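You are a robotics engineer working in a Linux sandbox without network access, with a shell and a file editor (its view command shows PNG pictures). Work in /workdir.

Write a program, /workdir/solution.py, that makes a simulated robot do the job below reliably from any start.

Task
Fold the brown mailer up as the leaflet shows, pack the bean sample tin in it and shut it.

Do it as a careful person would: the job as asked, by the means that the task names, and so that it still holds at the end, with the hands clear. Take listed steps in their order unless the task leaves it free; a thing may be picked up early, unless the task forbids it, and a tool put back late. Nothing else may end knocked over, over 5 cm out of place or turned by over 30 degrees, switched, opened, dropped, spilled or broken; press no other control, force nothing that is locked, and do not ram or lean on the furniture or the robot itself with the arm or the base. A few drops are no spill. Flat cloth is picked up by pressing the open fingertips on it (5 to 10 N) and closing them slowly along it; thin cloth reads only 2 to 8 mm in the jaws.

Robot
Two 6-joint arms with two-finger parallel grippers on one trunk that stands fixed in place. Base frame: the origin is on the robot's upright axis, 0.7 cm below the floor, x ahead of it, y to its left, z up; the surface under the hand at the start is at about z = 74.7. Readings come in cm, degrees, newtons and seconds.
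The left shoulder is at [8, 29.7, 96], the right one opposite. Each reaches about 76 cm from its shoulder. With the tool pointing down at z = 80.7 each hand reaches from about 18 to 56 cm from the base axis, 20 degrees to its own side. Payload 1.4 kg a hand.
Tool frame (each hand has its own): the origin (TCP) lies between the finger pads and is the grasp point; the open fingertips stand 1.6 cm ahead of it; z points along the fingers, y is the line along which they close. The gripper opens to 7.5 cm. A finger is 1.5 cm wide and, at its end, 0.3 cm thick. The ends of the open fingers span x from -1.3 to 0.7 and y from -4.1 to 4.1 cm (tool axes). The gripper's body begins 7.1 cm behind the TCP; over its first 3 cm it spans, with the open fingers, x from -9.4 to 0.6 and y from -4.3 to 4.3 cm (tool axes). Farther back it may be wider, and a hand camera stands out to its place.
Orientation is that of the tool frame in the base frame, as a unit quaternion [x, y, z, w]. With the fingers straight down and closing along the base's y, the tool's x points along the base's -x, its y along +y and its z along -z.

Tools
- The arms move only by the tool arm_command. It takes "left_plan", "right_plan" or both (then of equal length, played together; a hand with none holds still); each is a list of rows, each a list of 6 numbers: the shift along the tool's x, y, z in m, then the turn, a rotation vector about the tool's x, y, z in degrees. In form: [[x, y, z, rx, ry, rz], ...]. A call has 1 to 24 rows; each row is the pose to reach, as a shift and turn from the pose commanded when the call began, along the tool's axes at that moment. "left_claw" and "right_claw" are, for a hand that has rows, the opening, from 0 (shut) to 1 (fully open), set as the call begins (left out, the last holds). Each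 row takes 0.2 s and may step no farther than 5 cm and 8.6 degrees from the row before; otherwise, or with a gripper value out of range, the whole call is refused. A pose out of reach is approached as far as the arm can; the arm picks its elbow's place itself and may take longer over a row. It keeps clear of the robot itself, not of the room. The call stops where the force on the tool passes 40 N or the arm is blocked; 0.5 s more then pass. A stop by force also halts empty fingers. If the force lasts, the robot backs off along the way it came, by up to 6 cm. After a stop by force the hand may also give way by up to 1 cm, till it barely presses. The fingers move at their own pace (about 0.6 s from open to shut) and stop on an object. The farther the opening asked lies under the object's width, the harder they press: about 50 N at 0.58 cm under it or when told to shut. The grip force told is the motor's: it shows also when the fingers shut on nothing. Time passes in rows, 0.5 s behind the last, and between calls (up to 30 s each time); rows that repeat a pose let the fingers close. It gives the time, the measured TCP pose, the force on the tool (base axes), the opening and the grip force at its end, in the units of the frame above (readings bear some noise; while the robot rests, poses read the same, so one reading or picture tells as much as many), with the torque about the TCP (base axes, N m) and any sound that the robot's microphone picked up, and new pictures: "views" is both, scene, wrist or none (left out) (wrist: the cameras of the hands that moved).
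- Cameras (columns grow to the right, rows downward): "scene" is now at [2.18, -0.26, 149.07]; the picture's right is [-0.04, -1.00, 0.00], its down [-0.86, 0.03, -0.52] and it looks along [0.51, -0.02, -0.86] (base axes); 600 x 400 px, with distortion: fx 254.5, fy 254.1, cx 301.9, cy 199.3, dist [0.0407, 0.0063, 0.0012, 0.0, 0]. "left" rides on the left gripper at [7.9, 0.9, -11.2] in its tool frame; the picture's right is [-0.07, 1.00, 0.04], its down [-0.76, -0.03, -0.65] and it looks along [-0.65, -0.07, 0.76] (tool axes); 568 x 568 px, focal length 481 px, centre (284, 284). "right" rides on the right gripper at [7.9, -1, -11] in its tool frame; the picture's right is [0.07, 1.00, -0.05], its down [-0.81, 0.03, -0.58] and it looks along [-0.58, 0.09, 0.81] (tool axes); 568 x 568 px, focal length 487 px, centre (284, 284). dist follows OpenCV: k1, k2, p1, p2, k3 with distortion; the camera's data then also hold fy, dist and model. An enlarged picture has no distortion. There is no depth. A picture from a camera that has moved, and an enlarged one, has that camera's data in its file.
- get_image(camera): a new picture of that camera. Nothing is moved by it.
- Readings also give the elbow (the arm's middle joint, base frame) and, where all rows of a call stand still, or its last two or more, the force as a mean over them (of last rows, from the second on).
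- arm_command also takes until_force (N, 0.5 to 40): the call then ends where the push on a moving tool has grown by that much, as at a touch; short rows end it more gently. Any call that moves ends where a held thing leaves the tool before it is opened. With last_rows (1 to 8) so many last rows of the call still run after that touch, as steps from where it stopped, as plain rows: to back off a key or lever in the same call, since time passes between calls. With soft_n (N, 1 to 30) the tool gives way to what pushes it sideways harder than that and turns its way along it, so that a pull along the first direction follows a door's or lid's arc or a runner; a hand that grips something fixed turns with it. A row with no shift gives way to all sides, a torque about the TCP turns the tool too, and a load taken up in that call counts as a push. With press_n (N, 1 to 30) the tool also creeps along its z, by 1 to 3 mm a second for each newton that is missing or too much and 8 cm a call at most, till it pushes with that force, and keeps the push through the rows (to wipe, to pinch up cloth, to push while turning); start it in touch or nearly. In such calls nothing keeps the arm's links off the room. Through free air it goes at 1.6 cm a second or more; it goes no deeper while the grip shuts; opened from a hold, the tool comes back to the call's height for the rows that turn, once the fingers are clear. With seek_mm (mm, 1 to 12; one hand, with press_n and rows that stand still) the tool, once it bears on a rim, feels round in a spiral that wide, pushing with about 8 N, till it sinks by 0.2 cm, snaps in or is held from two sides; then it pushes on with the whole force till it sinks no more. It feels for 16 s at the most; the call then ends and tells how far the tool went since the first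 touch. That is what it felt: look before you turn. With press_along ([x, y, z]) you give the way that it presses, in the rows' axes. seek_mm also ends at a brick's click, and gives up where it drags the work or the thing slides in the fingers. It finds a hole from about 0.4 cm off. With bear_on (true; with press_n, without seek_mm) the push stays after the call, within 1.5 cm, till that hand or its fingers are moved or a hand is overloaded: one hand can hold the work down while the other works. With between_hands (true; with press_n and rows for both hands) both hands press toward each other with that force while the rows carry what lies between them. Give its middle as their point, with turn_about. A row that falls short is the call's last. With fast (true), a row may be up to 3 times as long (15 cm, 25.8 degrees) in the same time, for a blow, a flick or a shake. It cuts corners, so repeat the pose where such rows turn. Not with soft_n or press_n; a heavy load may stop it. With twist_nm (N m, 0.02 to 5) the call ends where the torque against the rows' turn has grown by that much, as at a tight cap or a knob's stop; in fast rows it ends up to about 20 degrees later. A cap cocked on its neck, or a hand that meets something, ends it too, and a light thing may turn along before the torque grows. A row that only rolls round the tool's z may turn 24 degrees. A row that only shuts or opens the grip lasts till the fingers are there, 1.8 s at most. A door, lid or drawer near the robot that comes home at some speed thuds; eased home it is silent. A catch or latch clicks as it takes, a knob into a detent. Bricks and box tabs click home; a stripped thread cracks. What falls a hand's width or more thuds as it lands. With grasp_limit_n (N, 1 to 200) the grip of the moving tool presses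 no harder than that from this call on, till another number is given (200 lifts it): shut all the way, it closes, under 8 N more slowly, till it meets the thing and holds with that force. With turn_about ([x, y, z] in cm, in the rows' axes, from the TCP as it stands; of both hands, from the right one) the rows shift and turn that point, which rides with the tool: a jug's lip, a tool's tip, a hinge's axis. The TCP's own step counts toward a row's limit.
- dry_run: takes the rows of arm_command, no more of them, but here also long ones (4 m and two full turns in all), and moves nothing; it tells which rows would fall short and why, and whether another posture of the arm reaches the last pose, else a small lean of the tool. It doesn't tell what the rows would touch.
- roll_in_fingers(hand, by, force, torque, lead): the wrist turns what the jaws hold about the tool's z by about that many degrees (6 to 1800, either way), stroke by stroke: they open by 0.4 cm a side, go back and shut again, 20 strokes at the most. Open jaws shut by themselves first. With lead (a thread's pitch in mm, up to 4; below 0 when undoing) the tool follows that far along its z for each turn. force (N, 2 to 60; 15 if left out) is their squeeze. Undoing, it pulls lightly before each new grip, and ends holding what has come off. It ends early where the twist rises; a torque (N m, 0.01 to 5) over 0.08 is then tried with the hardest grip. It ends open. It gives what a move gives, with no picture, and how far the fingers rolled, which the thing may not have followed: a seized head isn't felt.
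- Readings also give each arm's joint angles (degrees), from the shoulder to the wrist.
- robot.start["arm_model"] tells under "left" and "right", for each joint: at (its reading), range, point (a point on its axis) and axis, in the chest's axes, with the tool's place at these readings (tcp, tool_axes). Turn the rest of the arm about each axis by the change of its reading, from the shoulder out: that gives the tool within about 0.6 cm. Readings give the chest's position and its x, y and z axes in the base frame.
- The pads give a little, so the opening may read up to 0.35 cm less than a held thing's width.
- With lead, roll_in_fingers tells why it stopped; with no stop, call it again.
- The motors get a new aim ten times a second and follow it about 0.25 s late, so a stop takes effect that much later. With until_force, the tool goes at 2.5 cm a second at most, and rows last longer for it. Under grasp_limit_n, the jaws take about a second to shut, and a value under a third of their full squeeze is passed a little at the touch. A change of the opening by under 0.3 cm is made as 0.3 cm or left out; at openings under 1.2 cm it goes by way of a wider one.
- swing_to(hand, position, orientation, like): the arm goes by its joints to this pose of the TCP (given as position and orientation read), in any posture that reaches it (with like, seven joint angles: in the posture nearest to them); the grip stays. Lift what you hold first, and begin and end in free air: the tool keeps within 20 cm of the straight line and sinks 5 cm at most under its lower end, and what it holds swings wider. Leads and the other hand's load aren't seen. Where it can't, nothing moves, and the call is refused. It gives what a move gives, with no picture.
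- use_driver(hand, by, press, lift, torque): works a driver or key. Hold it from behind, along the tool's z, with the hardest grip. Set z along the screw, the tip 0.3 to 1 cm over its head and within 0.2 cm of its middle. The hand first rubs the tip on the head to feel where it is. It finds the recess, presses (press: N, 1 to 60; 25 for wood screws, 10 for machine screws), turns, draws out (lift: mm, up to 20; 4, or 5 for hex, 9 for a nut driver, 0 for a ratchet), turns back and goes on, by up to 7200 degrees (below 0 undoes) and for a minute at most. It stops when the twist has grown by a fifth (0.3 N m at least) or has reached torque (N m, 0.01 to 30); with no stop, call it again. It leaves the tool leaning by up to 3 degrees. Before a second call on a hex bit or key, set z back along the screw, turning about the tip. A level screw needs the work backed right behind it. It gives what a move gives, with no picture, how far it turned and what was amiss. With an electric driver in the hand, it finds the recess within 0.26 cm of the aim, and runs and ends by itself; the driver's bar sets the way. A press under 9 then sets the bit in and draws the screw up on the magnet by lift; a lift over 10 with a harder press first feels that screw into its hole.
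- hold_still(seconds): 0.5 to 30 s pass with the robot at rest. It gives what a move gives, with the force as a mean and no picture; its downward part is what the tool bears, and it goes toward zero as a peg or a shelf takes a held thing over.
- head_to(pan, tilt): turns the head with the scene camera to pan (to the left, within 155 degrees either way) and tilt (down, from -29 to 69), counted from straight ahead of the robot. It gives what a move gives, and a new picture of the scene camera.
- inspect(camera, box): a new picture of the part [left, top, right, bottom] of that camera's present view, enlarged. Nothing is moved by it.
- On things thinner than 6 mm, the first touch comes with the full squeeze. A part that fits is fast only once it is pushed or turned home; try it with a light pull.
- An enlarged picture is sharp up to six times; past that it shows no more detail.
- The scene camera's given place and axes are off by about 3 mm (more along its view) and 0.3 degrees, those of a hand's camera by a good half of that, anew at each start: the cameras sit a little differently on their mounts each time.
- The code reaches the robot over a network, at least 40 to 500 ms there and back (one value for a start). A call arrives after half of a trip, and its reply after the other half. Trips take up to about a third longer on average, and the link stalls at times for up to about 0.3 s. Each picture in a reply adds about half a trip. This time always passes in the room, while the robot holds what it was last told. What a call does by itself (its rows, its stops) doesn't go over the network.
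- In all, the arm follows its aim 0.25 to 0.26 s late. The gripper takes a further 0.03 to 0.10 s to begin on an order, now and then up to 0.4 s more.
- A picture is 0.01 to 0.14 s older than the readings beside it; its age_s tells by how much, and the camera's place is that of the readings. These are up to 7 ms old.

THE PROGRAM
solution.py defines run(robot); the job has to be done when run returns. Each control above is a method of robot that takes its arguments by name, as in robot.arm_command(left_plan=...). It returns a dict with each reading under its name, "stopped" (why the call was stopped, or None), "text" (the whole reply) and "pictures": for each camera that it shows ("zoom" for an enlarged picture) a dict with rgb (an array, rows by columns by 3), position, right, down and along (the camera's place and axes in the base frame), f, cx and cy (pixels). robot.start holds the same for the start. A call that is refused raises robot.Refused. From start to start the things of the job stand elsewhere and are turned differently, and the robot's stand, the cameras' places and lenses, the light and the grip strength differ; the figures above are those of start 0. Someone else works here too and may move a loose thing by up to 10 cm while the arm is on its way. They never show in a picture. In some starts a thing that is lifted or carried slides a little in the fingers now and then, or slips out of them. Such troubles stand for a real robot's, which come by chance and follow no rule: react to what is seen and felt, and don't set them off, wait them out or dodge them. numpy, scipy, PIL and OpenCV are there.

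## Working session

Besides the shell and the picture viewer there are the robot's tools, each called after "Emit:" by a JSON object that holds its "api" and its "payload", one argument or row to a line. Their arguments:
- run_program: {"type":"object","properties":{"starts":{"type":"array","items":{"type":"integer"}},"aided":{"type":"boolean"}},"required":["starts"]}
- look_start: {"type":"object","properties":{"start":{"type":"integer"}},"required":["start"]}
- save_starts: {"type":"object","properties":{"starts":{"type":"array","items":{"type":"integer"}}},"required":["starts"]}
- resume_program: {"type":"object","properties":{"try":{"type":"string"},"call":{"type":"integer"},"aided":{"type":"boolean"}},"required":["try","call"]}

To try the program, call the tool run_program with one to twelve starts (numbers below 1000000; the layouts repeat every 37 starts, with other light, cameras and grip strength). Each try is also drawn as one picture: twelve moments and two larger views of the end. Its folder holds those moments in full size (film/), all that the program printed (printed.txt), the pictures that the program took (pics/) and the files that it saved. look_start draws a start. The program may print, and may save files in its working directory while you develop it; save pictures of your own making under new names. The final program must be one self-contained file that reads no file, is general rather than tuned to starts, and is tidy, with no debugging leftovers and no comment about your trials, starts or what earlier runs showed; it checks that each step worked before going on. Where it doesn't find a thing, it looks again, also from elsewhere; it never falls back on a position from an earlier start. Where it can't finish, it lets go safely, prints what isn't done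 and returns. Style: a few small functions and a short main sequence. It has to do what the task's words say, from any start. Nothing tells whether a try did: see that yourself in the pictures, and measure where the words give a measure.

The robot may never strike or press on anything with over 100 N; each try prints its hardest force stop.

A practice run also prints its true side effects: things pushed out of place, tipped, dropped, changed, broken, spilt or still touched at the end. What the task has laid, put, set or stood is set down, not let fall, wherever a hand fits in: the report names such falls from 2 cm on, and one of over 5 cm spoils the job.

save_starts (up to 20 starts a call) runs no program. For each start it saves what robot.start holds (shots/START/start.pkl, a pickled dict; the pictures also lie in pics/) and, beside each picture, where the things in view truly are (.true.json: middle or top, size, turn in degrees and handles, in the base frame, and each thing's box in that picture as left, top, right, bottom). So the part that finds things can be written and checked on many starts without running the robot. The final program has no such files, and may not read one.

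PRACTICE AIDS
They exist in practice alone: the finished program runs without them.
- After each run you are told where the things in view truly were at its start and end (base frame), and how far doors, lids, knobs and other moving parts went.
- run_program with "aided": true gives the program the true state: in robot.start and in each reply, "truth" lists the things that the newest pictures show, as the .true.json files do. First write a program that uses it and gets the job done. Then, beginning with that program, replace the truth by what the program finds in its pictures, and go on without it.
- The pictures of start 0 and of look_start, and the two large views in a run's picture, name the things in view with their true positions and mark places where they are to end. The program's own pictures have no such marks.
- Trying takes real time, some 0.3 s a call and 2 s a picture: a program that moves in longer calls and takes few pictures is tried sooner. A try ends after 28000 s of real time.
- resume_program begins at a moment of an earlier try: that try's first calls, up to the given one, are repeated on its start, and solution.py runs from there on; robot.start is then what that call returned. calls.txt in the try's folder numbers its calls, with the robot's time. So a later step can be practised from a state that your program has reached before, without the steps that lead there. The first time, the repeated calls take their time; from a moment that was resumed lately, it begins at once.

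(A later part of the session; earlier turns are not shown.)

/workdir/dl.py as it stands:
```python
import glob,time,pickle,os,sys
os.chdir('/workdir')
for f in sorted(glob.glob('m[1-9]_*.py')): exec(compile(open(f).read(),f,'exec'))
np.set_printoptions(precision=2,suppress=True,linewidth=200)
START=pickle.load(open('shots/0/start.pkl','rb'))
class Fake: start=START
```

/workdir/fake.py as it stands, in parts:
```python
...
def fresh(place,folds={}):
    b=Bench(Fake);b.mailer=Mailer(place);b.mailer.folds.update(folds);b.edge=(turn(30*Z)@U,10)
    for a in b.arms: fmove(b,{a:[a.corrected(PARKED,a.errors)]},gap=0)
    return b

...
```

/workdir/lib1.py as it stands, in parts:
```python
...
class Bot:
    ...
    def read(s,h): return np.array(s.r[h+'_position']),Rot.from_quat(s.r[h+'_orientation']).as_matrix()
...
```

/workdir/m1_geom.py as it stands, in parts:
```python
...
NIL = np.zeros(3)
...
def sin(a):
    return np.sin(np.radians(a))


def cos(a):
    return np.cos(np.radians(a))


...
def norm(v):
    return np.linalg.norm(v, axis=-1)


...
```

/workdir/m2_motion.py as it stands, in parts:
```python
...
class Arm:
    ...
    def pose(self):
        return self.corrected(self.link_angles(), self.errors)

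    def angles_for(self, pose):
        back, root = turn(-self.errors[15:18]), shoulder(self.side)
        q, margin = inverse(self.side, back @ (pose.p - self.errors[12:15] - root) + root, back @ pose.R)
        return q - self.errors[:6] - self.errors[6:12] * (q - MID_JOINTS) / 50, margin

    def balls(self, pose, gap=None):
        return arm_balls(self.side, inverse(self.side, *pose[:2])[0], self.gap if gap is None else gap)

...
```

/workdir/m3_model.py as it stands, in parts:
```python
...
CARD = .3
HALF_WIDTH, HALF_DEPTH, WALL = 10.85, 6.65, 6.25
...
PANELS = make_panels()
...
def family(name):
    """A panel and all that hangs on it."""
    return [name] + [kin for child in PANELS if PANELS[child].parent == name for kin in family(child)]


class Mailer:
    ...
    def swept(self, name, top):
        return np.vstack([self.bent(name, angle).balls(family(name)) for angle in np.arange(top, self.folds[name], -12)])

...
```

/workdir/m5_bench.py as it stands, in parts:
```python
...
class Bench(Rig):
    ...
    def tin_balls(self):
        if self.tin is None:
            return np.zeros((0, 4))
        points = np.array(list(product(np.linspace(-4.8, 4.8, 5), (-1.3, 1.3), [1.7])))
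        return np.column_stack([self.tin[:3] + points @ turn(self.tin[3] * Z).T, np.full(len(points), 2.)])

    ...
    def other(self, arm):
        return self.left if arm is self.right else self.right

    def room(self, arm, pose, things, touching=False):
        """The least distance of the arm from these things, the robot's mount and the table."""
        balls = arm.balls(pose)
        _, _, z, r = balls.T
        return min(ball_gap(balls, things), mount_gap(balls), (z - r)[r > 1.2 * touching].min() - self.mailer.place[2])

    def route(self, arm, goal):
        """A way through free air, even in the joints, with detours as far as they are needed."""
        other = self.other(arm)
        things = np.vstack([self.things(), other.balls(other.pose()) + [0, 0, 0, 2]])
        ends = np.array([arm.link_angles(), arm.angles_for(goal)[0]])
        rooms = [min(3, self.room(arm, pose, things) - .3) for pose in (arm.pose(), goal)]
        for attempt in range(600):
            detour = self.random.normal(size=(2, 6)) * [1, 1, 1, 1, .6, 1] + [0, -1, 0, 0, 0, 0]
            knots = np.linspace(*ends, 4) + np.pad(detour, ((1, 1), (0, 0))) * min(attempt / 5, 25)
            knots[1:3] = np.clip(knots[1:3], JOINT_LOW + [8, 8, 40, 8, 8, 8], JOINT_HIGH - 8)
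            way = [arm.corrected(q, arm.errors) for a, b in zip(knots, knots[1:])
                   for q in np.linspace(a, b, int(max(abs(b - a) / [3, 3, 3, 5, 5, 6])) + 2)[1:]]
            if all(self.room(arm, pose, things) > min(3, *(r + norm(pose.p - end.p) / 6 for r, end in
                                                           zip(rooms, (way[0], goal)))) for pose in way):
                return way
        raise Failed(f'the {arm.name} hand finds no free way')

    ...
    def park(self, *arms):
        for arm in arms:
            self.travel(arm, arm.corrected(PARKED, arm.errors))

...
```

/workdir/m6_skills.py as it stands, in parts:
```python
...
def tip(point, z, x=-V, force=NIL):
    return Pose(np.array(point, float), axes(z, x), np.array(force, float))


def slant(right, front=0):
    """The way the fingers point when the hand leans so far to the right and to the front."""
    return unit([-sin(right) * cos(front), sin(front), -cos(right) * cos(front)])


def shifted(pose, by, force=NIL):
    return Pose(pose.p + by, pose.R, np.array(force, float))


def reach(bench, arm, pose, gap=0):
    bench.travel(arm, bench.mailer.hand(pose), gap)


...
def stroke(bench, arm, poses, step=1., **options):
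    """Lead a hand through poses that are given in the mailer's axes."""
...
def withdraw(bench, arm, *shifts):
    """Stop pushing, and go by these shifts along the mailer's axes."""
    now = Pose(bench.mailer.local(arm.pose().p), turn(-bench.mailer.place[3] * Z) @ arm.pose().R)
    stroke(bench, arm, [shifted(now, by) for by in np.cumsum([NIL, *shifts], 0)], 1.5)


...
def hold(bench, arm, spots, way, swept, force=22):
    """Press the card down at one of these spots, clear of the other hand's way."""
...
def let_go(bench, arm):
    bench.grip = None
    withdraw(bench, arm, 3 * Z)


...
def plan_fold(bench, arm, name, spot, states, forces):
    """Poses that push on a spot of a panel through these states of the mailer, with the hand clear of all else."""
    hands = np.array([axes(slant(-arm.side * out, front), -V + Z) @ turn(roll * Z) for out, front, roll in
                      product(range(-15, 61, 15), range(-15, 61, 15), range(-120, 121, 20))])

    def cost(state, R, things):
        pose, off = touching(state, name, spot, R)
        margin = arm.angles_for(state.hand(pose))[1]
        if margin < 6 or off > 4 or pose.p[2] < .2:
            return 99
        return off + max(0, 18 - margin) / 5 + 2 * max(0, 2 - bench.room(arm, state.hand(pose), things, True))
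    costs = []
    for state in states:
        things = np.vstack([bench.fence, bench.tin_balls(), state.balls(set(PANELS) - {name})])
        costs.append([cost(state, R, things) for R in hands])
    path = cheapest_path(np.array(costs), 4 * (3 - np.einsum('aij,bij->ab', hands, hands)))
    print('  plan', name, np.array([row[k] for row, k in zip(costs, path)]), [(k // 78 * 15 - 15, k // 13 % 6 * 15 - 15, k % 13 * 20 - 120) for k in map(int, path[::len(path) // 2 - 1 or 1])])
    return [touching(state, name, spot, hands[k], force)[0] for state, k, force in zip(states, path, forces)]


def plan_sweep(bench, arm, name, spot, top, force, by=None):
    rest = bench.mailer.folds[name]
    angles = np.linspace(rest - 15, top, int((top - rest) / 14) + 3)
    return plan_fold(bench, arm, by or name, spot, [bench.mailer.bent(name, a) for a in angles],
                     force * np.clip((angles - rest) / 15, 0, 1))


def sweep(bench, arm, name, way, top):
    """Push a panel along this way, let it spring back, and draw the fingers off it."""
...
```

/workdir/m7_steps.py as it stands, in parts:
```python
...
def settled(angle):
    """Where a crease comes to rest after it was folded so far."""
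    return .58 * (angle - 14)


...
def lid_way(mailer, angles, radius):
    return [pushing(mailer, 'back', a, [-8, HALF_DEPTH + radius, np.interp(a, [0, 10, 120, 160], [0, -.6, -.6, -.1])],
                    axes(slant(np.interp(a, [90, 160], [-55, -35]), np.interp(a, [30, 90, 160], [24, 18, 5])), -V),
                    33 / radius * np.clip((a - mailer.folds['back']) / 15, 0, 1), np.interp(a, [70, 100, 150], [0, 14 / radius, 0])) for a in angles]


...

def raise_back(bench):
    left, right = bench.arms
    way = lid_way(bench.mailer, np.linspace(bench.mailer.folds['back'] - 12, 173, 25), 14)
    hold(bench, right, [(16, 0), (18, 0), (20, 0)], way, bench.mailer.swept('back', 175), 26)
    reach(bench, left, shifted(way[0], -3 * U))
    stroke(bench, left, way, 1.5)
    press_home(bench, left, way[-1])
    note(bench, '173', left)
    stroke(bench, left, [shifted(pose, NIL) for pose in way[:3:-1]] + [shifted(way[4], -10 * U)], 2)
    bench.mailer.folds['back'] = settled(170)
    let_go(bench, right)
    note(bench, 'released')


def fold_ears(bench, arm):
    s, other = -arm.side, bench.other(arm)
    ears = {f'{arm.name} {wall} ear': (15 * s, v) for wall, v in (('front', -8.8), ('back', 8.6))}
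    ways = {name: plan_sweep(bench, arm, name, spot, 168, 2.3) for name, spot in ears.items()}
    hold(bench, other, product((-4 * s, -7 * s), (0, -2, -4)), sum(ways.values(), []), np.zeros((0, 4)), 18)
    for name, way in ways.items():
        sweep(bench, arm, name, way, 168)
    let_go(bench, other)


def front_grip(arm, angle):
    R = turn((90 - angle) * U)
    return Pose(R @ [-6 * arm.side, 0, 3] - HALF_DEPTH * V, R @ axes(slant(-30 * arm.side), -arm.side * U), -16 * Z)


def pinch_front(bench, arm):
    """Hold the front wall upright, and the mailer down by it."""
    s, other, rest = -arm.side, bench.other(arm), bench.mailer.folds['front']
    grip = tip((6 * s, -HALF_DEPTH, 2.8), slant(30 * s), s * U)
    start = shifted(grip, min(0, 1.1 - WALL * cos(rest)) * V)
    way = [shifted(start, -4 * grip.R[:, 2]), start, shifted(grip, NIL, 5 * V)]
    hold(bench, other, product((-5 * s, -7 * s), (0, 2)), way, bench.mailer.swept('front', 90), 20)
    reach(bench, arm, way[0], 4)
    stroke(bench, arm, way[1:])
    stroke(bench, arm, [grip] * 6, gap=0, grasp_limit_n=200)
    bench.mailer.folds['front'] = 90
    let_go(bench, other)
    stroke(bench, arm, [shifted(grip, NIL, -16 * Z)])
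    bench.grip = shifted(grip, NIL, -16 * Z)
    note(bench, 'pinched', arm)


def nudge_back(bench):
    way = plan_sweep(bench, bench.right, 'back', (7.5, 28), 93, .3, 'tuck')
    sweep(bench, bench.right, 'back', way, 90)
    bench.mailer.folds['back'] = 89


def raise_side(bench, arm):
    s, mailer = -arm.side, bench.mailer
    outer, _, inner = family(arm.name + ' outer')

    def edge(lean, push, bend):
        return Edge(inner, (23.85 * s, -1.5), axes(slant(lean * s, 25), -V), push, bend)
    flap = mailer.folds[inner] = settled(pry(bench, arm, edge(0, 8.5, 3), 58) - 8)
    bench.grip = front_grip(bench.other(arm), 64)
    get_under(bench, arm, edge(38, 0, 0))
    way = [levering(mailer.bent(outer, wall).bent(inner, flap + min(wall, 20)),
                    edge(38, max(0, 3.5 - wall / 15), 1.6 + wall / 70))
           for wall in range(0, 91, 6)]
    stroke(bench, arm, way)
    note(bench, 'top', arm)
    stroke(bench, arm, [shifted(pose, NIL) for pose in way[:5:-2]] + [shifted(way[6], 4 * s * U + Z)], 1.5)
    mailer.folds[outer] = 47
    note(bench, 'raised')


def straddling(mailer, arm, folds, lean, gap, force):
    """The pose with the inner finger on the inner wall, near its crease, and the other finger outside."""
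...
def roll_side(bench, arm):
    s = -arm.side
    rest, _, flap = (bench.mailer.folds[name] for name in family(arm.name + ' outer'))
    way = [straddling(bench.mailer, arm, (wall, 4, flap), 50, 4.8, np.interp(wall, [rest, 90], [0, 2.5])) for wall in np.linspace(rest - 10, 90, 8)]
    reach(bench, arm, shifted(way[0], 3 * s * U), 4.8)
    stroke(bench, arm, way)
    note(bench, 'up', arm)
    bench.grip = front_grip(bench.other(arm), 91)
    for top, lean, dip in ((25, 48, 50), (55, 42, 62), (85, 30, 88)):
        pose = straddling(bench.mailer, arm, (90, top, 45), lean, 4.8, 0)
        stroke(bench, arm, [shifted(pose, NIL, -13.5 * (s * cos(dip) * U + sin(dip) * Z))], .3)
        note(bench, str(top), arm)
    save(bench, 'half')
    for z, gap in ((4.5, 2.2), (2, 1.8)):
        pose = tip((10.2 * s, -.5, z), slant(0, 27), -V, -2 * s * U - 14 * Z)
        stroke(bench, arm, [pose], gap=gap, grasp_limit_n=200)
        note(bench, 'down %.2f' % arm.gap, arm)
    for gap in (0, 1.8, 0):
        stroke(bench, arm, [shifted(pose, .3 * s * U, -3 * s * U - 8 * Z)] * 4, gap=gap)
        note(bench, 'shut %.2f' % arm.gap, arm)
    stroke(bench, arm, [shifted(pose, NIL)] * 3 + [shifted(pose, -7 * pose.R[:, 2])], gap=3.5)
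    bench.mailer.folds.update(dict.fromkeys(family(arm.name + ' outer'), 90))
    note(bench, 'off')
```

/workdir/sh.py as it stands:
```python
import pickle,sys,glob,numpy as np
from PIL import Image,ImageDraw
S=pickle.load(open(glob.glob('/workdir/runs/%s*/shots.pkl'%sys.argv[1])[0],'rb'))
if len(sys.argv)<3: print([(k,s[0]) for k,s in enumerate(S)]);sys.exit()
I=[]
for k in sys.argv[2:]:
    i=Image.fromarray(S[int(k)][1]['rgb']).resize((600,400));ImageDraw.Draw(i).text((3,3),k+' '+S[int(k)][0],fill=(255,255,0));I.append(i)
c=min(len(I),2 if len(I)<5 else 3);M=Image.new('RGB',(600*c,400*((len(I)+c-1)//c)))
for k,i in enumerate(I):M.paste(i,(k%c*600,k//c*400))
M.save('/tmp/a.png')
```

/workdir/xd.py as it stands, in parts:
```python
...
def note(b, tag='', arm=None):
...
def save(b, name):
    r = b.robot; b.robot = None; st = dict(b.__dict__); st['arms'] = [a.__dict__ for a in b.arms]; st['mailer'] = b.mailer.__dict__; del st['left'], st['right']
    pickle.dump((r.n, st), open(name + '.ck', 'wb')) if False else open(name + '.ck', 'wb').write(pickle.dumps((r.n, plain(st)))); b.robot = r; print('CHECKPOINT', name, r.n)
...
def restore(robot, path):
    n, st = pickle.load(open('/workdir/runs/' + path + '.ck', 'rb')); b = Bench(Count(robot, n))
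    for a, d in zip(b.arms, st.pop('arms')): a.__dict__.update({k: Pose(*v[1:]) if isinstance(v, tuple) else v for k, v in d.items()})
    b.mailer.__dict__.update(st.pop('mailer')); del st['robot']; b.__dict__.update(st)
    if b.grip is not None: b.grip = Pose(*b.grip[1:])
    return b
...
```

```bash
cd /workdir && python3 - <<'E'
s=open('m7_steps.py').read()
a=s.index("def fold_ears");b=s.index("def front_grip")
s=s[:a]+'''def fold_ear(bench, arm, wall, top):
    name, spot = f'{arm.name} {wall} ear', (-14.8 * arm.side, 8.6 if wall == 'back' else -10.3)
    sweep(bench, arm, name, plan_sweep(bench, arm, name, spot, top, 2.3), top)


'''+s[b:]
s=s.replace("""    hold(bench, other, product((-5 * s, -7 * s), (0, 2)), way, bench.mailer.swept('front', 90), 20)
""","""    if bench.grip is None:
        hold(bench, other, product((-5 * s, -7 * s), (0, 2)), way, bench.mailer.swept('front', 90), 20)
""")
s=s.replace("front_grip(bench.other(arm), 64)","front_grip(bench.other(arm), 78)")
open('m7_steps.py','w').write(s)
s=open('m6_skills.py').read()
s=s.replace('''    bench.grip = None
    withdraw(bench, arm, 3 * Z)
''','''    grip, bench.grip = bench.grip, None
    if grip.p[2] > 1:
        stroke(bench, arm, [shifted(grip, NIL)], gap=3)
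    withdraw(bench, arm, -6 * grip.R[:, 2] if grip.p[2] > 1 else 3 * Z)
''')
s=s.replace("""        things = np.vstack([bench.fence, bench.tin_balls(), state.balls(set(PANELS) - {name})])
""","""        things = np.vstack([bench.fence, bench.tin_balls(), state.balls(set(PANELS) - {name}),
                            other.balls(other.pose()), other.balls(other.command)])
""").replace("    costs = []\n","    costs, other = [], bench.other(arm)\n")
open('m6_skills.py','w').write(s)
E
cat > t1.py <<'E'
exec(open('/workdir/fake.py').read())
for place in ((41.5,3,74.5,-90),(41.5,14,74.5,-90)):
    print(place);b=fresh(place,{'back':89,'front':40,'left wing':25,'lid':5});t=time.time();L,R=b.arms
    try:
        for a in (L,R):
            pinch_front(b,b.other(a));fold_ear(b,a,'back',168);fold_ear(b,a,'front',168)
    except Failed as e: print(e)
    print(time.time()-t)
E
python3 t1.py
```

```text
(41.5, 3, 74.5, -90)
  hold [-7.  0.] [ 0.3  0.2 -1. ] [-1.   0.  -0.3] -16.0 -0.2
   ! [('pinch_front', 100)] l:tuck 0.5 (43/45 ball 9)
   ! [('pinch_front', 105)] ARMS 1.0 l:tuck 0.5 (1/2 ball 45)
   ! [('pinch_front', 106)] ARMS 1.0 r:front 0.2 (0/1 ball 6)
  plan left back ear [1.1 0.7 0.4 0.4 0.3 0.2 0.2 0.2 0.5 1.2 1.9 2.8 2.3 2.2 3.8] [(60, 0, 40), (60, 0, 40), (45, 45, 40)]
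   ! [('fold_ear', 85)] ARMS 1.0 l:tuck 0.3 (0/37 ball 47)
   ! [('fold_ear', 85)] l:left back ear -0.8 (6/15 ball 44) l:left wing 0.4 (14/15 ball 1) r:front 0.2 (0/15 ball 6)
  short -0.00   ! [('fold_ear', 85)] l:left back ear -0.8 (6/10 ball 44) l:left wing 0.4 (0/10 ball 29) r:front 0.2 (0/10 ball 6)
  plan left front ear [0.9 0.4 0.4 0.3 0.3 0.3 0.2 0.2 0.2 0.4 0.6 1.2 1.9 2.  3.4] [(0, 30, -80), (45, 15, -20), (45, -15, -60)]
   ! [('fold_ear', 85)] l:left front ear 0.2 (14/15 ball 6) r:front 0.2 (0/15 ball 6)
  short 0.00   ! [('fold_ear', 85)] l:left front ear 0.2 (0/10 ball 34) r:front 0.2 (0/10 ball 6)
   ! [('pinch_front', 102)] r:front 0.2 (0/2 ball 6)
   ! [('pinch_front', 103)] l:front 0.2 (0/6 ball 19) r:front 0.2 (0/6 ball 6)
   ! [('pinch_front', 106)] l:front 0.2 (0/1 ball 19)
  plan right back ear [1.2 0.7 0.5 0.4 0.4 0.4 0.3 0.6 1.  2.  1.9 2.6 2.8 3.7 4.1] [(45, 0, -20), (45, 15, -20), (45, 45, -40)]
   ! [('fold_ear', 85)] r:front 0.4 (13/15 ball 14) r:right back ear 0.4 (5/15 ball 46) l:front 0.2 (0/15 ball 19)
  short -0.00   ! [('fold_ear', 85)] r:front 0.4 (1/10 ball 38) r:right back ear 0.4 (7/10 ball 42) l:front 0.2 (0/10 ball 19)
  plan right front ear [0.8 0.5 0.4 0.3 0.2 0.2 0.2 0.2 0.2 0.4 0.6 1.2 1.9 2.  3.6] [(0, 30, 60), (45, 30, 0), (45, -15, 60)]
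   ! [('fold_ear', 85)] r:right front ear 0.0 (6/15 ball 7) l:front 0.2 (0/15 ball 19)
  short 0.00   ! [('fold_ear', 85)] r:right front ear 0.0 (8/10 ball 3) l:front 0.2 (0/10 ball 19)
12.384577751159668
(41.5, 14, 74.5, -90)
  hold [-7.  0.] [ 0.6  0.4 -0.6] [ 0.5 -0.8 -0. ] -20.0 0.3
   ! [('pinch_front', 100)] l:left wing -0.8 (16/18 ball 48)
   ! [('pinch_front', 100)] l:left wing 0.4 (0/2 ball 32)
   ! [('pinch_front', 102)] l:left wing 0.4 (0/2 ball 32)
   ! [('pinch_front', 103)] l:left wing 0.4 (0/6 ball 32)
   ! [('pinch_front', 105)] l:left wing -1.1 (1/2 ball 30)
   ! [('pinch_front', 106)] r:front 0.2 (0/1 ball 19)
  plan left back ear [1.  0.8 0.5 0.4 0.3 0.4 0.4 0.3 0.3 0.8 2.2 3.  2.3 2.2 2.7] [(15, 0, 20), (45, 30, 20), (45, 45, 40)]
   ! [('fold_ear', 85)] l:left wing 0.2 (0/28 ball 32)
   ! [('fold_ear', 85)] TABLE 0.8 l:left back ear 0.3 (4/15 ball 12) r:front 0.2 (0/15 ball 19)
  short -0.00   ! [('fold_ear', 85)] TABLE 0.8 r:front 0.2 (0/10 ball 19)
  plan left front ear [0.6 0.4 0.3 0.3 0.3 0.2 0.2 0.2 0.3 0.8 0.4 0.9 2.  1.5 3. ] [(30, 30, -40), (30, 30, -40), (30, 0, -60)]
   ! [('fold_ear', 85)] l:left front ear -0.1 (6/15 ball 43) r:front 0.2 (0/15 ball 19)
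  short 0.00   ! [('fold_ear', 85)] l:left front ear -0.1 (6/10 ball 43) r:front 0.2 (0/10 ball 19)
   ! [('pinch_front', 102)] r:front 0.2 (0/2 ball 19)
   ! [('pinch_front', 103)] l:front 0.2 (0/6 ball 6) r:front 0.2 (0/6 ball 19)
   ! [('pinch_front', 106)] l:front 0.2 (0/1 ball 6)
  plan right back ear [1.2 0.7 0.5 0.4 0.4 0.4 0.3 0.6 1.  2.  1.9 2.6 2.8 3.7 4.9] [(45, 0, -20), (45, 15, -20), (45, 45, -40)]
   ! [('fold_ear', 85)] r:front -0.2 (14/15 ball 12) r:right back ear 0.3 (13/15 ball 34) l:front 0.2 (0/15 ball 6)
  short -0.00   ! [('fold_ear', 85)] r:front -0.2 (0/10 ball 40) r:right back ear 0.3 (0/10 ball 12) l:front 0.2 (0/10 ball 6)
  plan right front ear [0.6 0.5 0.4 0.3 0.2 0.2 0.3 0.4 0.5 0.6 0.9 0.7 1.5 2.6 4. ] [(45, 30, -120), (45, 30, -120), (45, 0, -100)]
   ! [('fold_ear', 85)] r:right front ear 0.3 (6/15 ball 42) l:front 0.2 (0/15 ball 6)
  short -0.00   ! [('fold_ear', 85)] r:right front ear 0.3 (6/10 ball 42) l:front 0.2 (0/10 ball 6)
11.213007688522339
```

```bash
cd /workdir && python3 - <<'E'
s=open('m7_steps.py').read()
a=s.index("def fold_ear");b=s.index("def front_grip")
s=s[:a]+'''def fold_ears(bench, arm, tops):
    s, other = -arm.side, bench.other(arm)
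    names = [f'{arm.name} {wall} ear' for wall in ('back', 'front')]

    def ways():
        return (plan_sweep(bench, arm, name, (14.8 * s, v), top, 2.3) for name, v, top in zip(names, (8.6, -10.3), tops))
    bench.park(other)
    hold(bench, other, product((-4 * s, -7 * s), (0, -2, -4)), sum(ways(), []), np.zeros((0, 4)), 18)
    for name, way, top in zip(names, ways(), tops):
        sweep(bench, arm, name, way, top)
    let_go(bench, other)


'''+s[b:]
s=s.replace("front_grip(bench.other(arm), 78)","front_grip(bench.other(arm), 68)")
open('m7_steps.py','w').write(s)
E
cat > x5.py <<'E'
def main(robot):
    b=restore(robot,'036_start3/lid');L,R=b.arms;note(b)
    raise_back(b);save(b,'back');fold_ears(b,R,(168,145));save(b,'ears');pinch_front(b,L);nudge_back(b);raise_side(b,R);save(b,'raised');roll_side(b,R);save(b,'right')
E
./mk x5.py
```

```text
(no output)
```

Emit:
{"api": "resume_program", "payload": {
  "try": "036_start3",
  "call": 161,
  "aided": true
}}

```text
start 3: the program ran to its end; ended at 493 s after 31 calls; force stops 0; side effects: roast box is still touched; roast box front is still touched; picture: runs/053_start3/film.png
truly, at the start (base frame, cm): brown mailer middle [37.5, -1.5, 75.0], turned -86.0 degrees; bean sample tin middle [57.6, -26.7, 76.5], turned -24.0 degrees; brown mailer inside top [37.9, -1.5, 75.1], turned -86.0 degrees; brown mailer right inner wall middle [38.9, -22.4, 75.0], turned to 0.0 degrees (shut 90.0, open 0.0); brown mailer right wall top middle [38.6, -18.9, 75.0], turned to 0.0 degrees (shut 90.0, open 0.0); brown mailer right outer wall middle [38.4, -15.5, 75.0], turned to 0.0 degrees (shut 90.0, open 0.0); brown mailer right front ear middle [28.7, -15.6, 75.0], turned to -0.0 degrees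 (shut 90.0, open 0.0); brown mailer left front ear middle [26.9, 11.3, 75.0], turned to -0.0 degrees (shut 90.0, open 0.0); brown mailer front wall middle [27.7, -2.2, 75.0], turned to 0.0 degrees (shut 90.0, open 0.0); brown mailer right back ear middle [48.0, -14.3, 75.0], turned to 0.0 degrees (shut 90.0, open 0.0); brown mailer left outer wall middle [36.5, 12.5, 75.0], turned to 0.0 degrees (shut 90.0, open 0.0); brown mailer left wall top middle [36.3, 15.9, 75.0], turned to 0.0 degrees (shut 90.0, open 0.0); brown mailer left inner wall middle [36.1, 19.4, 75.0], turned to 0.0 degrees (shut 90.0, open 0.0); brown mailer left back ear middle [46.2, 12.6, 75.0], turned to 0.0 degrees (shut 90.0, open 0.0); brown mailer back wall middle [47.3, -0.8, 75.0], turned to -0.0 degrees (shut 90.0, open 0.0); brown mailer right lid wing middle [57.8, -12.2, 75.0], turned to 0.0 degrees (shut 90.0, open 0.0)
truly, at the end (base frame, cm): brown mailer middle [41.5, 2.4, 75.0], turned -93.0 degrees; bean sample tin middle [57.3, -26.7, 76.5], turned -21.0 degrees; brown mailer inside top [41.9, 2.4, 75.1], turned -93.0 degrees; brown mailer right front ear middle [31.2, -10.5, 75.9], turned to -0.2 degrees (shut 90.0, open 0.0); brown mailer front wall middle [31.8, 2.9, 76.0], turned to 17.8 degrees (shut 90.0, open 0.0); brown mailer left front ear middle [32.8, 16.3, 76.4], turned to 9.4 degrees (shut 90.0, open 0.0); brown mailer right outer wall middle [40.7, -11.6, 75.0], turned to 0.0 degrees (shut 90.0, open 0.0); brown mailer left outer wall middle [42.2, 16.4, 75.0], turned to 0.0 degrees (shut 90.0, open 0.0); brown mailer right wall top middle [40.5, -15.1, 75.0], turned to 0.3 degrees (shut 90.0, open 0.0); brown mailer right back ear middle [45.3, -8.4, 78.6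], turned to 87.7 degrees (shut 90.0, open 0.0); brown mailer left wall top middle [42.4, 19.9, 75.0], turned to 0.9 degrees (shut 90.0, open 0.0); brown mailer right inner wall middle [40.3, -18.5, 75.0], turned to 0.4 degrees (shut 90.0, open 0.0); brown mailer back wall middle [48.8, 2.0, 78.1], turned to 76.5 degrees (shut 90.0, open 0.0); brown mailer left back ear middle [50.0, 15.4, 77.8], turned to -9.9 degrees (shut 90.0, open 0.0); brown mailer left inner wall middle [42.6, 23.3, 75.1], turned to 0.0 degrees (shut 90.0, open 0.0); brown mailer left lid wing middle [47.9, 13.8, 87.5], turned to 27.8 degrees (shut 90.0, open 0.0)
truly, parts that move: brown mailer right inner wall turns from 90 (shut) to 0 (open) degrees: 0 at the start, 0 to 0.5 on the way, 0.4 at the end; brown mailer right wall top turns from 90 (shut) to 0 (open) degrees: 0 at the start, -0.4 to 0.3 on the way, 0.3 at the end; brown mailer right outer wall turns from 90 (shut) to 0 (open) degrees: 0 at the start, 0 to 1.3 on the way, 0 at the end; brown mailer right front ear turns from 90 (shut) to 0 (open) degrees: -0 at the start, -1.5 to -0 on the way, -0.2 at the end; brown mailer left front ear turns from 90 (shut) to 0 (open) degrees: -0 at the start, -0.8 to 58.2 on the way, 9.4 at the end; brown mailer front wall turns from 90 (shut) to 0 (open) degrees: 0 at the start, 0 to 95 on the way, 17.8 at the end; brown mailer right back ear turns from 90 (shut) to 0 (open) degrees: 0 at the start, -24.7 to 163.9 on the way, 87.7 at the end; brown mailer left outer wall turns from 90 (shut) to 0 (open) degrees: 0 at the start, -5.4 to 0 on the way, 0 at the end
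162  
  hold [18.  0.] [-0.3  0.2 -1. ] [-0.5 -0.9 -0. ] -26.0 1.0
  short 2.34  short 0.95  short 0.81  short 0.49172 173 l tip [-8.1 -6.   2.3] err [-0.1  1.2  0.2] m51 Lwing=11 Lfront ear=-0 Rback ear=-25 lid=45 front=3 Lback ear=-25 
176 released Rback ear=-10 Lback ear=-10 Lwing=28 back=90 lid=24 
CHECKPOINT back 176
  plan right back ear [1.6 0.9 0.5 0.4 0.3 0.2 0.2 0.2 0.3 0.6 0.3 0.2 0.2 0.5 2.4] [(60, 0, -40), (60, 0, -40), (15, 60, -80)]
  plan right front ear [99.  99.  99.   1.6  0.7  0.5  0.3  0.2  0.1  0.1  0.   0.   0.1] [(45, 0, -40), (60, 0, -40), (60, 0, -40)]
  hold [-4. -4.] [ 0.5  0.4 -0.8] [ 0.6 -0.8 -0.1] -18.0 1.0
  LIMIT left [-178.7   13.6   85.1  206.1   79.6 -157.1]
  LIMIT left [-178.7    9.9   87.2  204.    81.6 -156.4]
  plan right back ear [1.6 0.9 0.5 0.4 0.3 0.2 0.2 0.2 0.3 0.6 0.3 0.2 0.2 0.5 2.4] [(60, 0, -40), (60, 0, -40), (15, 60, -80)]
  short -0.71187 top r tip [5.9 6.1 3. ] err [-0.4  0.6  0.9] m19 Rback ear=164 back=76 front=20 Lfront ear=9 
190 swept Rback ear=88 
  plan right front ear [99.  16.8  4.9  1.9  1.   0.5  0.3  0.2  0.1  0.1  0.   0.   0.1] [(-15, 60, -20), (60, 0, -40), (60, 0, -40)]
  >> right hand out of reach, approached as far as the arm can: row 3 (row 3: the arm would meet the robot's body; short by 0.6 cm and 
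EXC Failed('the right hand was stopped on its way') [('main', 1227), ('fold_ears', 1058), ('sweep', 932), ('reach', 756), ('travel', 662)]
```

```bash
cd /workdir && python3 - <<'E'
s=open('m7_steps.py').read()
a=s.index("def raise_back");b=s.index("def front_grip")
s=s[:a]+'''def raise_back(bench):
    left, right = bench.arms
    way = lid_way(bench.mailer, np.linspace(bench.mailer.folds['back'] - 12, 135, 20), 14)
    hold(bench, right, [(16, 0), (18, 0), (20, 0)], way, bench.mailer.swept('back', 175), 26)
    reach(bench, left, shifted(way[0], -3 * U))
    stroke(bench, left, way, 1.5)
    note(bench, '135', left)
    stroke(bench, left, [shifted(pose, NIL) for pose in way[:3:-1]] + [shifted(way[4], -10 * U)], 2)
    bench.mailer.folds['back'] = settled(135)
    note(bench, 'released')
    sweep(bench, left, 'back', plan_sweep(bench, left, 'back', (-8, 12), 170, 6), 170)
    let_go(bench, right)


def ear_way(bench, arm, wall):
    return plan_sweep(bench, arm, f'{arm.name} {wall} ear', (-14.8 * arm.side, 8.6 if wall == 'back' else -10.3), 165, 2)


def fold_back_ear(bench, arm):
    s, other = -arm.side, bench.other(arm)
    bench.park(other)
    way = ear_way(bench, arm, 'back')
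    hold(bench, other, product((-4 * s, -7 * s), (0, -2, -4)), way, np.zeros((0, 4)), 18)
    sweep(bench, arm, arm.name + ' back ear', way, 165)
    let_go(bench, other)


def fold_front_ear(bench, arm):
    sweep(bench, arm, arm.name + ' front ear', ear_way(bench, arm, 'front'), 165)


'''+s[b:]
s=s.replace("front_grip(bench.other(arm), 68)","front_grip(bench.other(arm), 78)")
open('m7_steps.py','w').write(s)
s=open('m5_bench.py').read()
s=s.replace("""            if all(self.room(arm, pose, things) > min(3, *(r + norm(pose.p - end.p) / 6 for r, end in
                                                           zip(rooms, (way[0], goal)))) for pose in way):""","""            if all(arm.angles_for(pose)[1] > 0 and self.room(arm, pose, things) >
                   min(3, *(r + norm(pose.p - end.p) / 6 for r, end in zip(rooms, (way[0], goal)))) for pose in way):""")
open('m5_bench.py','w').write(s)
E
cat > t1.py <<'E'
exec(open('/workdir/fake.py').read())
for place in ((41.5,3,74.5,-90),(41.5,14,74.5,-90)):
    print(place);b=fresh(place,{'back':43,'front':45,'left wing':35,'lid':5});t=time.time();L,R=b.arms
    try:
        raise_back(b)
    except Failed as e: print(e)
    print(time.time()-t)
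E
python3 t1.py
cat > x5.py <<'E'
def main(robot):
    b=restore(robot,'036_start3/lid');L,R=b.arms;note(b)
    raise_back(b);save(b,'back');fold_back_ear(b,R);pinch_front(b,L);fold_front_ear(b,R);save(b,'ears');nudge_back(b);raise_side(b,R);save(b,'raised');roll_side(b,R);save(b,'right')
E
./mk x5.py
```

```text
(41.5, 3, 74.5, -90)
  hold [18.  0.] [-0.5  0.2 -0.9] [-0.1 -1.  -0.2] -26.0 1.0
   ! [('raise_back', 73)] l:left wing 0.3 (25/27 ball 24)
   ! [('raise_back', 74)] l:lid 0.5 (1/20 ball 17) l:left wing -1.8 (0/20 ball 26)
   ! [('raise_back', 76)] l:left wing -0.6 (14/17 ball 27)
  plan back [6.3 5.2 4.9 4.6 4.3 4.1 3.7 3.5 3.5 3.4] [(60, 0, 40), (45, 0, 40), (45, -15, 40)]
   ! [('raise_back', 79)] l:back -0.7 (9/10 ball 6) l:lid -1.1 (7/10 ball 10) l:left back ear -2.0 (9/10 ball 13) l:left wing -1.6 (6/10 ball 17)
  short -0.00   ! [('raise_back', 79)] l:back -0.7 (0/10 ball 24) l:lid -1.1 (2/10 ball 20) l:left back ear -2.0 (0/10 ball 31) l:left wing -1.6 (3/10 ball 23)
1.9780077934265137
(41.5, 14, 74.5, -90)
  hold [18.  0.] [-0.5 -0.2 -0.9] [-0.3 -0.9  0.4] -26.0 1.0
   ! [('raise_back', 73)] l:left wing 0.3 (25/27 ball 24)
   ! [('raise_back', 74)] l:lid 0.5 (1/20 ball 17) l:left wing -1.8 (0/20 ball 26)
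   ! [('raise_back', 76)] l:left wing -0.6 (14/17 ball 27)
  plan back [6.5 5.6 5.  4.9 4.3 4.1 3.9 3.8 3.4 3.2] [(45, 0, -40), (45, 0, 40), (30, -15, 40)]
   ! [('raise_back', 79)] l:back -1.5 (8/10 ball 43) l:lid -1.6 (9/10 ball 14) l:left back ear -1.4 (8/10 ball 43) l:left wing -2.6 (8/10 ball 19)
  short -0.00   ! [('raise_back', 79)] l:back -1.5 (0/10 ball 11) l:lid -1.6 (0/10 ball 32) l:left back ear -1.4 (0/10 ball 11) l:left wing -2.6 (1/10 ball 33)
1.8969824314117432
```

Emit:
{"api": "resume_program", "payload": {
  "try": "036_start3",
  "call": 161,
  "aided": true
}}

```text
start 3: the program ran to its end; ended at 663 s after 105 calls; force stops 0; side effects: roast box front is still touched; picture: runs/054_start3/film.png
truly, at the start (base frame, cm): brown mailer middle [37.5, -1.5, 75.0], turned -86.0 degrees; bean sample tin middle [57.6, -26.7, 76.5], turned -24.0 degrees; brown mailer inside top [37.9, -1.5, 75.1], turned -86.0 degrees; brown mailer right inner wall middle [38.9, -22.4, 75.0], turned to 0.0 degrees (shut 90.0, open 0.0); brown mailer right wall top middle [38.6, -18.9, 75.0], turned to 0.0 degrees (shut 90.0, open 0.0); brown mailer right outer wall middle [38.4, -15.5, 75.0], turned to 0.0 degrees (shut 90.0, open 0.0); brown mailer right front ear middle [28.7, -15.6, 75.0], turned to -0.0 degrees (shut 90.0, open 0.0); brown mailer left front ear middle [26.9, 11.3, 75.0], turned to -0.0 degrees (shut 90.0, open 0.0); brown mailer front wall middle [27.7, -2.2, 75.0], turned to 0.0 degrees (shut 90.0, open 0.0); brown mailer right back ear middle [48.0, -14.3, 75.0], turned to 0.0 degrees (shut 90.0, open 0.0); brown mailer left outer wall middle [36.5, 12.5, 75.0], turned to 0.0 degrees (shut 90.0, open 0.0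); brown mailer left wall top middle [36.3, 15.9, 75.0], turned to 0.0 degrees (shut 90.0, open 0.0); brown mailer left inner wall middle [36.1, 19.4, 75.0], turned to 0.0 degrees (shut 90.0, open 0.0); brown mailer left back ear middle [46.2, 12.6, 75.0], turned to 0.0 degrees (shut 90.0, open 0.0); brown mailer back wall middle [47.3, -0.8, 75.0], turned to -0.0 degrees (shut 90.0, open 0.0); brown mailer right lid wing middle [57.8, -12.2, 75.0], turned to 0.0 degrees (shut 90.0, open 0.0)
truly, at the end (base frame, cm): brown mailer middle [42.2, 2.4, 75.0], turned -93.0 degrees; bean sample tin middle [57.2, -26.7, 76.5], turned -21.0 degrees; brown mailer inside top [42.6, 2.4, 75.2], turned -93.0 degrees; brown mailer right wall top middle [41.5, -8.1, 81.4], turned to 74.2 degrees (shut 90.0, open 0.0); brown mailer left front ear middle [37.6, 15.9, 78.0], turned to 24.2 degrees (shut 90.0, open 0.0); brown mailer front wall middle [35.6, 2.8, 78.1], turned to 90.8 degrees (shut 90.0, open 0.0); brown mailer right front ear middle [37.9, -7.9, 78.0], turned to 89.6 degrees (shut 90.0, open 0.0); brown mailer right inner wall middle [41.6, -7.7, 78.4], turned to 104.9 degrees (shut 90.0, open 0.0); brown mailer right outer wall middle [41.5, -8.4, 78.2], turned to 89.8 degrees (shut 90.0, open 0.0); brown mailer left outer wall middle [43.0, 16.4, 75.0], turned to 0.0 degrees (shut 90.0, open 0.0); brown mailer right lid wing middle [48.5, -10.0, 87.9], turned to -0.0 degrees (shut 90.0, open 0.0); brown mailer left wall top middle [43.2, 19.9, 75.0], turned to 0.8 degrees (shut 90.0, open 0.0); brown mailer back wall middle [48.9, 2.0, 78.2], turned to 87.8 degrees (shut 90.0, open 0.0); brown mailer left lid wing middle [48.7, 13.7, 88.0], turned to 32.8 degrees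 (shut 90.0, open 0.0); brown mailer lid middle [49.2, 2.0, 87.8], turned to 0.6 degrees (shut 90.0, open 0.0); brown mailer left back ear middle [50.7, 15.2, 78.0], turned to -20.3 degrees (shut 90.0, open 0.0)
truly, parts that move: brown mailer right inner wall turns from 90 (shut) to 0 (open) degrees: 0 at the start, 0 to 109.1 on the way, 104.9 at the end; brown mailer right wall top turns from 90 (shut) to 0 (open) degrees: 0 at the start, -0.4 to 94.4 on the way, 74.2 at the end; brown mailer right outer wall turns from 90 (shut) to 0 (open) degrees: 0 at the start, 0 to 90.4 on the way, 89.8 at the end; brown mailer right front ear turns from 90 (shut) to 0 (open) degrees: -0 at the start, -1.4 to 172 on the way, 89.6 at the end; brown mailer left front ear turns from 90 (shut) to 0 (open) degrees: -0 at the start, -0 to 29.6 on the way, 24.2 at the end; brown mailer front wall turns from 90 (shut) to 0 (open) degrees: 0 at the start, 0 to 91.3 on the way, 90.8 at the end; brown mailer right back ear turns from 90 (shut) to 0 (open) degrees: 0 at the start, -42.2 to 161.9 on the way, 90 at the end; brown mailer left outer wall turns from 90 (shut) to 0 (open) degrees: 0 at the start, 0 to 0 on the way, 0 at the end
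0.5 -0.9 -0. ] -26.0 1.0
167 135 l tip [-8.1 -3.4  9.9] err [-0.1 -0.6 -0.5] m48 Rback ear=-1 lid=7 
169 released lid=1 
  plan back [7.5 6.1 4.9 4.6 4.3 4.1 3.9 3.8 3.5 3.4] [(60, 0, 40), (45, 0, 40), (45, -15, 40)]
  short 2.54  short 2.35  short 2.18  short 2.03177 top l tip [-7.4  1.4  3.3] err [ 0.6 -0.   1.8] m20 Lback ear=-42 Lwing=33 Rback ear=-42 back=153 Lfront ear=16 lid=-1 
179 swept Lback ear=-20 Rback ear=-21 back=89 
CHECKPOINT back 180
  plan right back ear [2.2 1.5 0.9 0.5 0.4 0.3 0.3 0.2 0.2 0.2 0.1 0.2 0.2 0.8 0.8 2.4] [(60, 0, -40), (60, 0, -40), (15, 45, -20)]
  hold [-4. -2.] [ 0.2  0.4 -0.9] [ 0.6 -0.8 -0.2] -18.0 1.0
  short -0.76192 top r tip [5.8 5.8 3.1] err [-0.6  0.6  1. ] m15 Rback ear=162 back=77 front=47 Lfront ear=24 
195 swept Rback ear=87 
  hold [7. 0.] [-0.3  0.2 -1. ] [ 0.8 -0.5 -0.3] -20.0 0.9
209 pinched l tip [-5.8 -5.9  3.5] err [0.2 0.7 0.7] m52 MOVED [ 0.7 -0.1  0.  -1.3] tilt 0 front=88 
  plan right front ear [0.5 0.5 0.5 0.6 0.4 0.2 0.3 0.4 0.4 0.3 0.3 0.9 0.9 2.6] [(30, 30, -120), (45, 30, -120), (45, -15, -120)]
  short -0.70213 top r tip [ 6.4 -5.8  3.9] err [-0.1 -0.7  0.1] m41 Rfront ear=172 
215 swept Rfront ear=92 
CHECKPOINT ears 215
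  plan tuck [2.1 1.8 1.4 1.4] [(60, 15, -60), (60, 15, -60), (60, 0, -60), (60, 0, -60)]
219 top r tip [ 7.6  6.4 21.3] err [ 0.1  0.  -0.2] m31 back=92 
221 swept back=90 
-1(0.5) 4(0.5) 9(0.4) 14(0.4) 20(0.3) 25(0.3) 31(0.3) 36(0.3) 43(0.2) 51(0.1) 63(0.0) 236 pried Rinner=25 
239 under r tip [22.1 -1.2  0.6] err [-0.5 -0.4  0.1] m33 Rinner=31 Rtop=2 front=77 
242 top r tip [ 7.  -0.8 10.8] err [ 0.  -0.9 -0.6] m48 Rinner=41 Rtop=7 Router=89 
244 raised Rinner=26 Rtop=1 Router=44 
CHECKPOINT raised 244
248 up r tip [11.7 -0.7  6.5] err [-0.3 -0.2  0.2] m31 Rtop=4 Rinner=30 Router=90 
250 25 r tip [10.6 -0.7  5.6] err [-0.6 -0.2 -0.2] m32 Rtop=25 Rinner=56 front=91 
252 55 r tip [10.6 -0.7  4.9] err [-0.4 -0.2 -0.3] m35 Rtop=51 
254 85 r tip [11.4 -1.2  3.7] err [ 0.1 -0.7 -1. ] m40 Rtop=82 Router=88 Rfront ear=90 Rinner=69 
CHECKPOINT half 254
256 down 2.28 r tip [ 9.9 -2.7  2.2] err [-0.3 -2.2 -2.3] m62 Rtop=94 
258 down 2.07 r tip [ 9.8 -2.5  2.2] err [-0.4 -2.   0.2] m60 Rinner=77 Rtop=87 
260 shut 1.63 r tip [10.1 -2.5  2.2] err [-0.4 -2.   0.2] m60 Rinner=94 Rtop=76 
262 shut 1.77 r tip [10.2 -2.2  1.2] err [-0.3 -1.7 -0.8] m60 Rinner=109 Rtop=70 
264 shut 0.85 r tip [10.5 -2.2  1.2] err [ 0.  -1.7 -0.8] m60 Rtop=72 
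266 off Rtop=74 Rinner=105 
CHECKPOINT right 266
```

```bash
cd /workdir && grep -il "click" runs/054_start3/*.txt; tail -5 runs/054_start3/calls.txt | cut -c1-200; grep -n "155\|released" runs/036_start3/printed.txt | tail -3; python3 sh.py 054; python3 sh.py 054 3 4 25 26
```

```text
262 657.0 s inspect
263 658.9 s arm_command
264 659.2 s inspect
265 662.9 s arm_command
266 663.1 s inspect
18:161 released Lwing=43 back=43 lid=1 
21:  short 0.41  short 0.28  short 0.25  short 0.23171 155 l tip [-8.1 -5.5  6.4] err [-0.1  0.4  0. ] m53 Lwing=30 Lfront ear=11 Rback ear=-9 lid=26 front=47 Lback ear=-9 
22:175 released Rback ear=-1 Lwing=32 Lback ear=-1 back=82 
[(0, ''), (1, '135'), (2, 'released'), (3, 'top'), (4, 'swept'), (5, 'top'), (6, 'swept'), (7, 'pinched'), (8, 'top'), (9, 'swept'), (10, 'top'), (11, 'swept'), (12, 'pried'), (13, 'under'), (14, 'top'), (15, 'raised'), (16, 'up'), (17, '25'), (18, '55'), (19, '85'), (20, 'down 2.28'), (21, 'down 2.07'), (22, 'shut 1.63'), (23, 'shut 1.77'), (24, 'shut 0.85'), (25, 'off')]Traceback (most recent call last):
  File "/workdir/sh.py", line 7, in <module>
    i=Image.fromarray(S[int(k)][1]['rgb']).resize((600,400));ImageDraw.Draw(i).text((3,3),k+' '+S[int(k)][0],fill=(255,255,0));I.append(i)
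                      ~^^^^^^^^
IndexError: list index out of range
```

View /tmp/a.png

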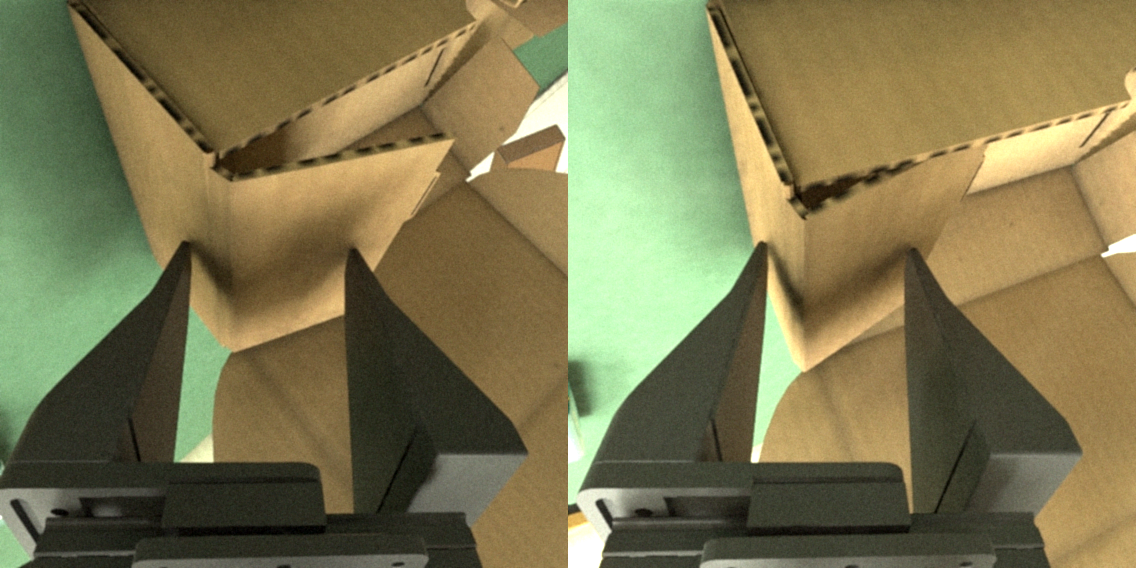

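```bash
cd /workdir && python3 sh.py 054 3 25
```

```text
(no output)
```

View /tmp/a.png

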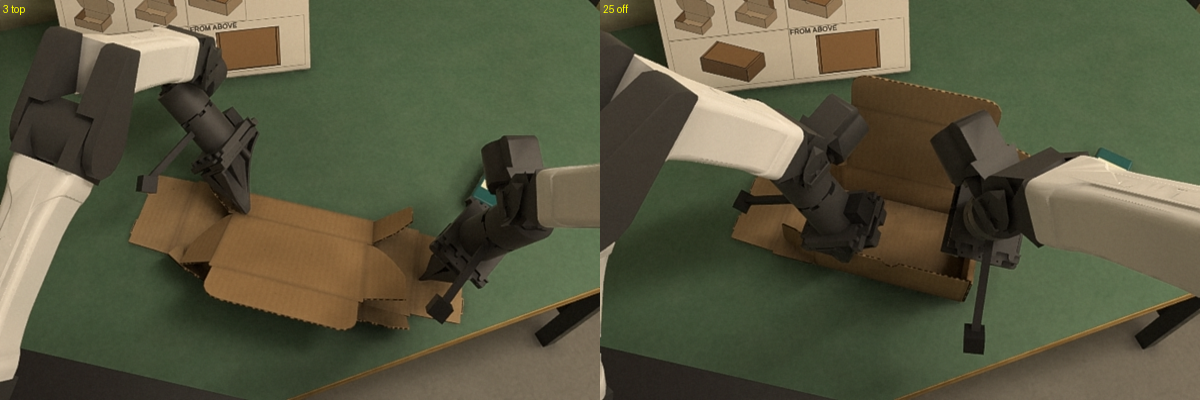

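```bash
cd /workdir
python3 - <<'E'
s=open('m7_steps.py').read()
s=s.replace("(-8, 12), 170, 6), 170)","(-8, 12), 154, 9), 154)")
a=s.index("    note(bench, 'up', arm)")
s=s[:a]+'''    if pinching(bench):
        bench.grip = front_grip(bench.other(arm), 91)
    for top, lean, dip, force in ((25, 48, 50, 13.5), (55, 42, 62, 13.5), (80, 30, 85, 11)):
        pose = straddling(bench.mailer, arm, (90, top, 50), lean, 4.8, 0)
        stroke(bench, arm, [shifted(pose, NIL, -force * (s * cos(dip) * U + sin(dip) * Z))], .3)
        note(bench, str(top), arm)
    pose = tip((10.2 * s, -.5, 1.4), slant(0, 20), -V, -2 * s * U - 5 * Z)
    stroke(bench, arm, [pose], .4, gap=2.6, grasp_limit_n=200)
    note(bench, 'down %.2f' % arm.gap, arm)
    for _ in range(3):
        stroke(bench, arm, [shifted(pose, .3 * s * U, -s * U)] * 4, gap=0)
        note(bench, 'shut %.2f' % arm.gap, arm)
        shut = arm.gap < 1.1
        stroke(bench, arm, [pose], gap=2.6)
        if shut:
            break
    withdraw(bench, arm, -7 * pose.R[:, 2])
    bench.mailer.folds.update(dict.fromkeys(family(arm.name + ' outer'), 90))
    note(bench, 'off')


def seat_side(bench, arm):
    pose = tip((-10.3 * arm.side, 0, WALL + CARD), slant(0, 10), -arm.side * U)
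    reach(bench, arm, shifted(pose, 2.5 * Z))
    stroke(bench, arm, [pose, shifted(pose, NIL, -22 * Z)])
    note(bench, 'seat', arm)
    withdraw(bench, arm, 3 * Z)
    note(bench, 'off')
'''
s=s.replace("    bench.grip = front_grip(bench.other(arm), 78)","    if pinching(bench):\n        bench.grip = front_grip(bench.other(arm), 78)")
s=s.replace("def front_grip","def pinching(bench):\n    return bench.grip.p[2] > 1\n\n\ndef front_grip")
open('m7_steps.py','w').write(s)
E
cat > x5.py <<'E'
def left_side(b):
    L,R=b.arms;b.park(R);way=ear_way(b,L,'back')
    hold(b,R,product((3,5),(0,-2)),way+[straddling(b.mailer,L,(90,50,50),40,4.8,13),tip((-10,0,1.4),slant(0,20))],np.zeros((0,4)),22)
    sweep(b,L,'left back ear',way,165);fold_front_ear(b,L);save(b,'ears');raise_side(b,L);save(b,'raised');roll_side(b,L);seat_side(b,L);let_go(b,R);b.park(L,R);note(b,'box');save(b,'box')
def main(robot):
    b=restore(robot,'054_start3/right');L,R=b.arms
    seat_side(b,R);let_go(b,L);left_side(b)
E
./mk x5.py
```

```text
(no output)
```

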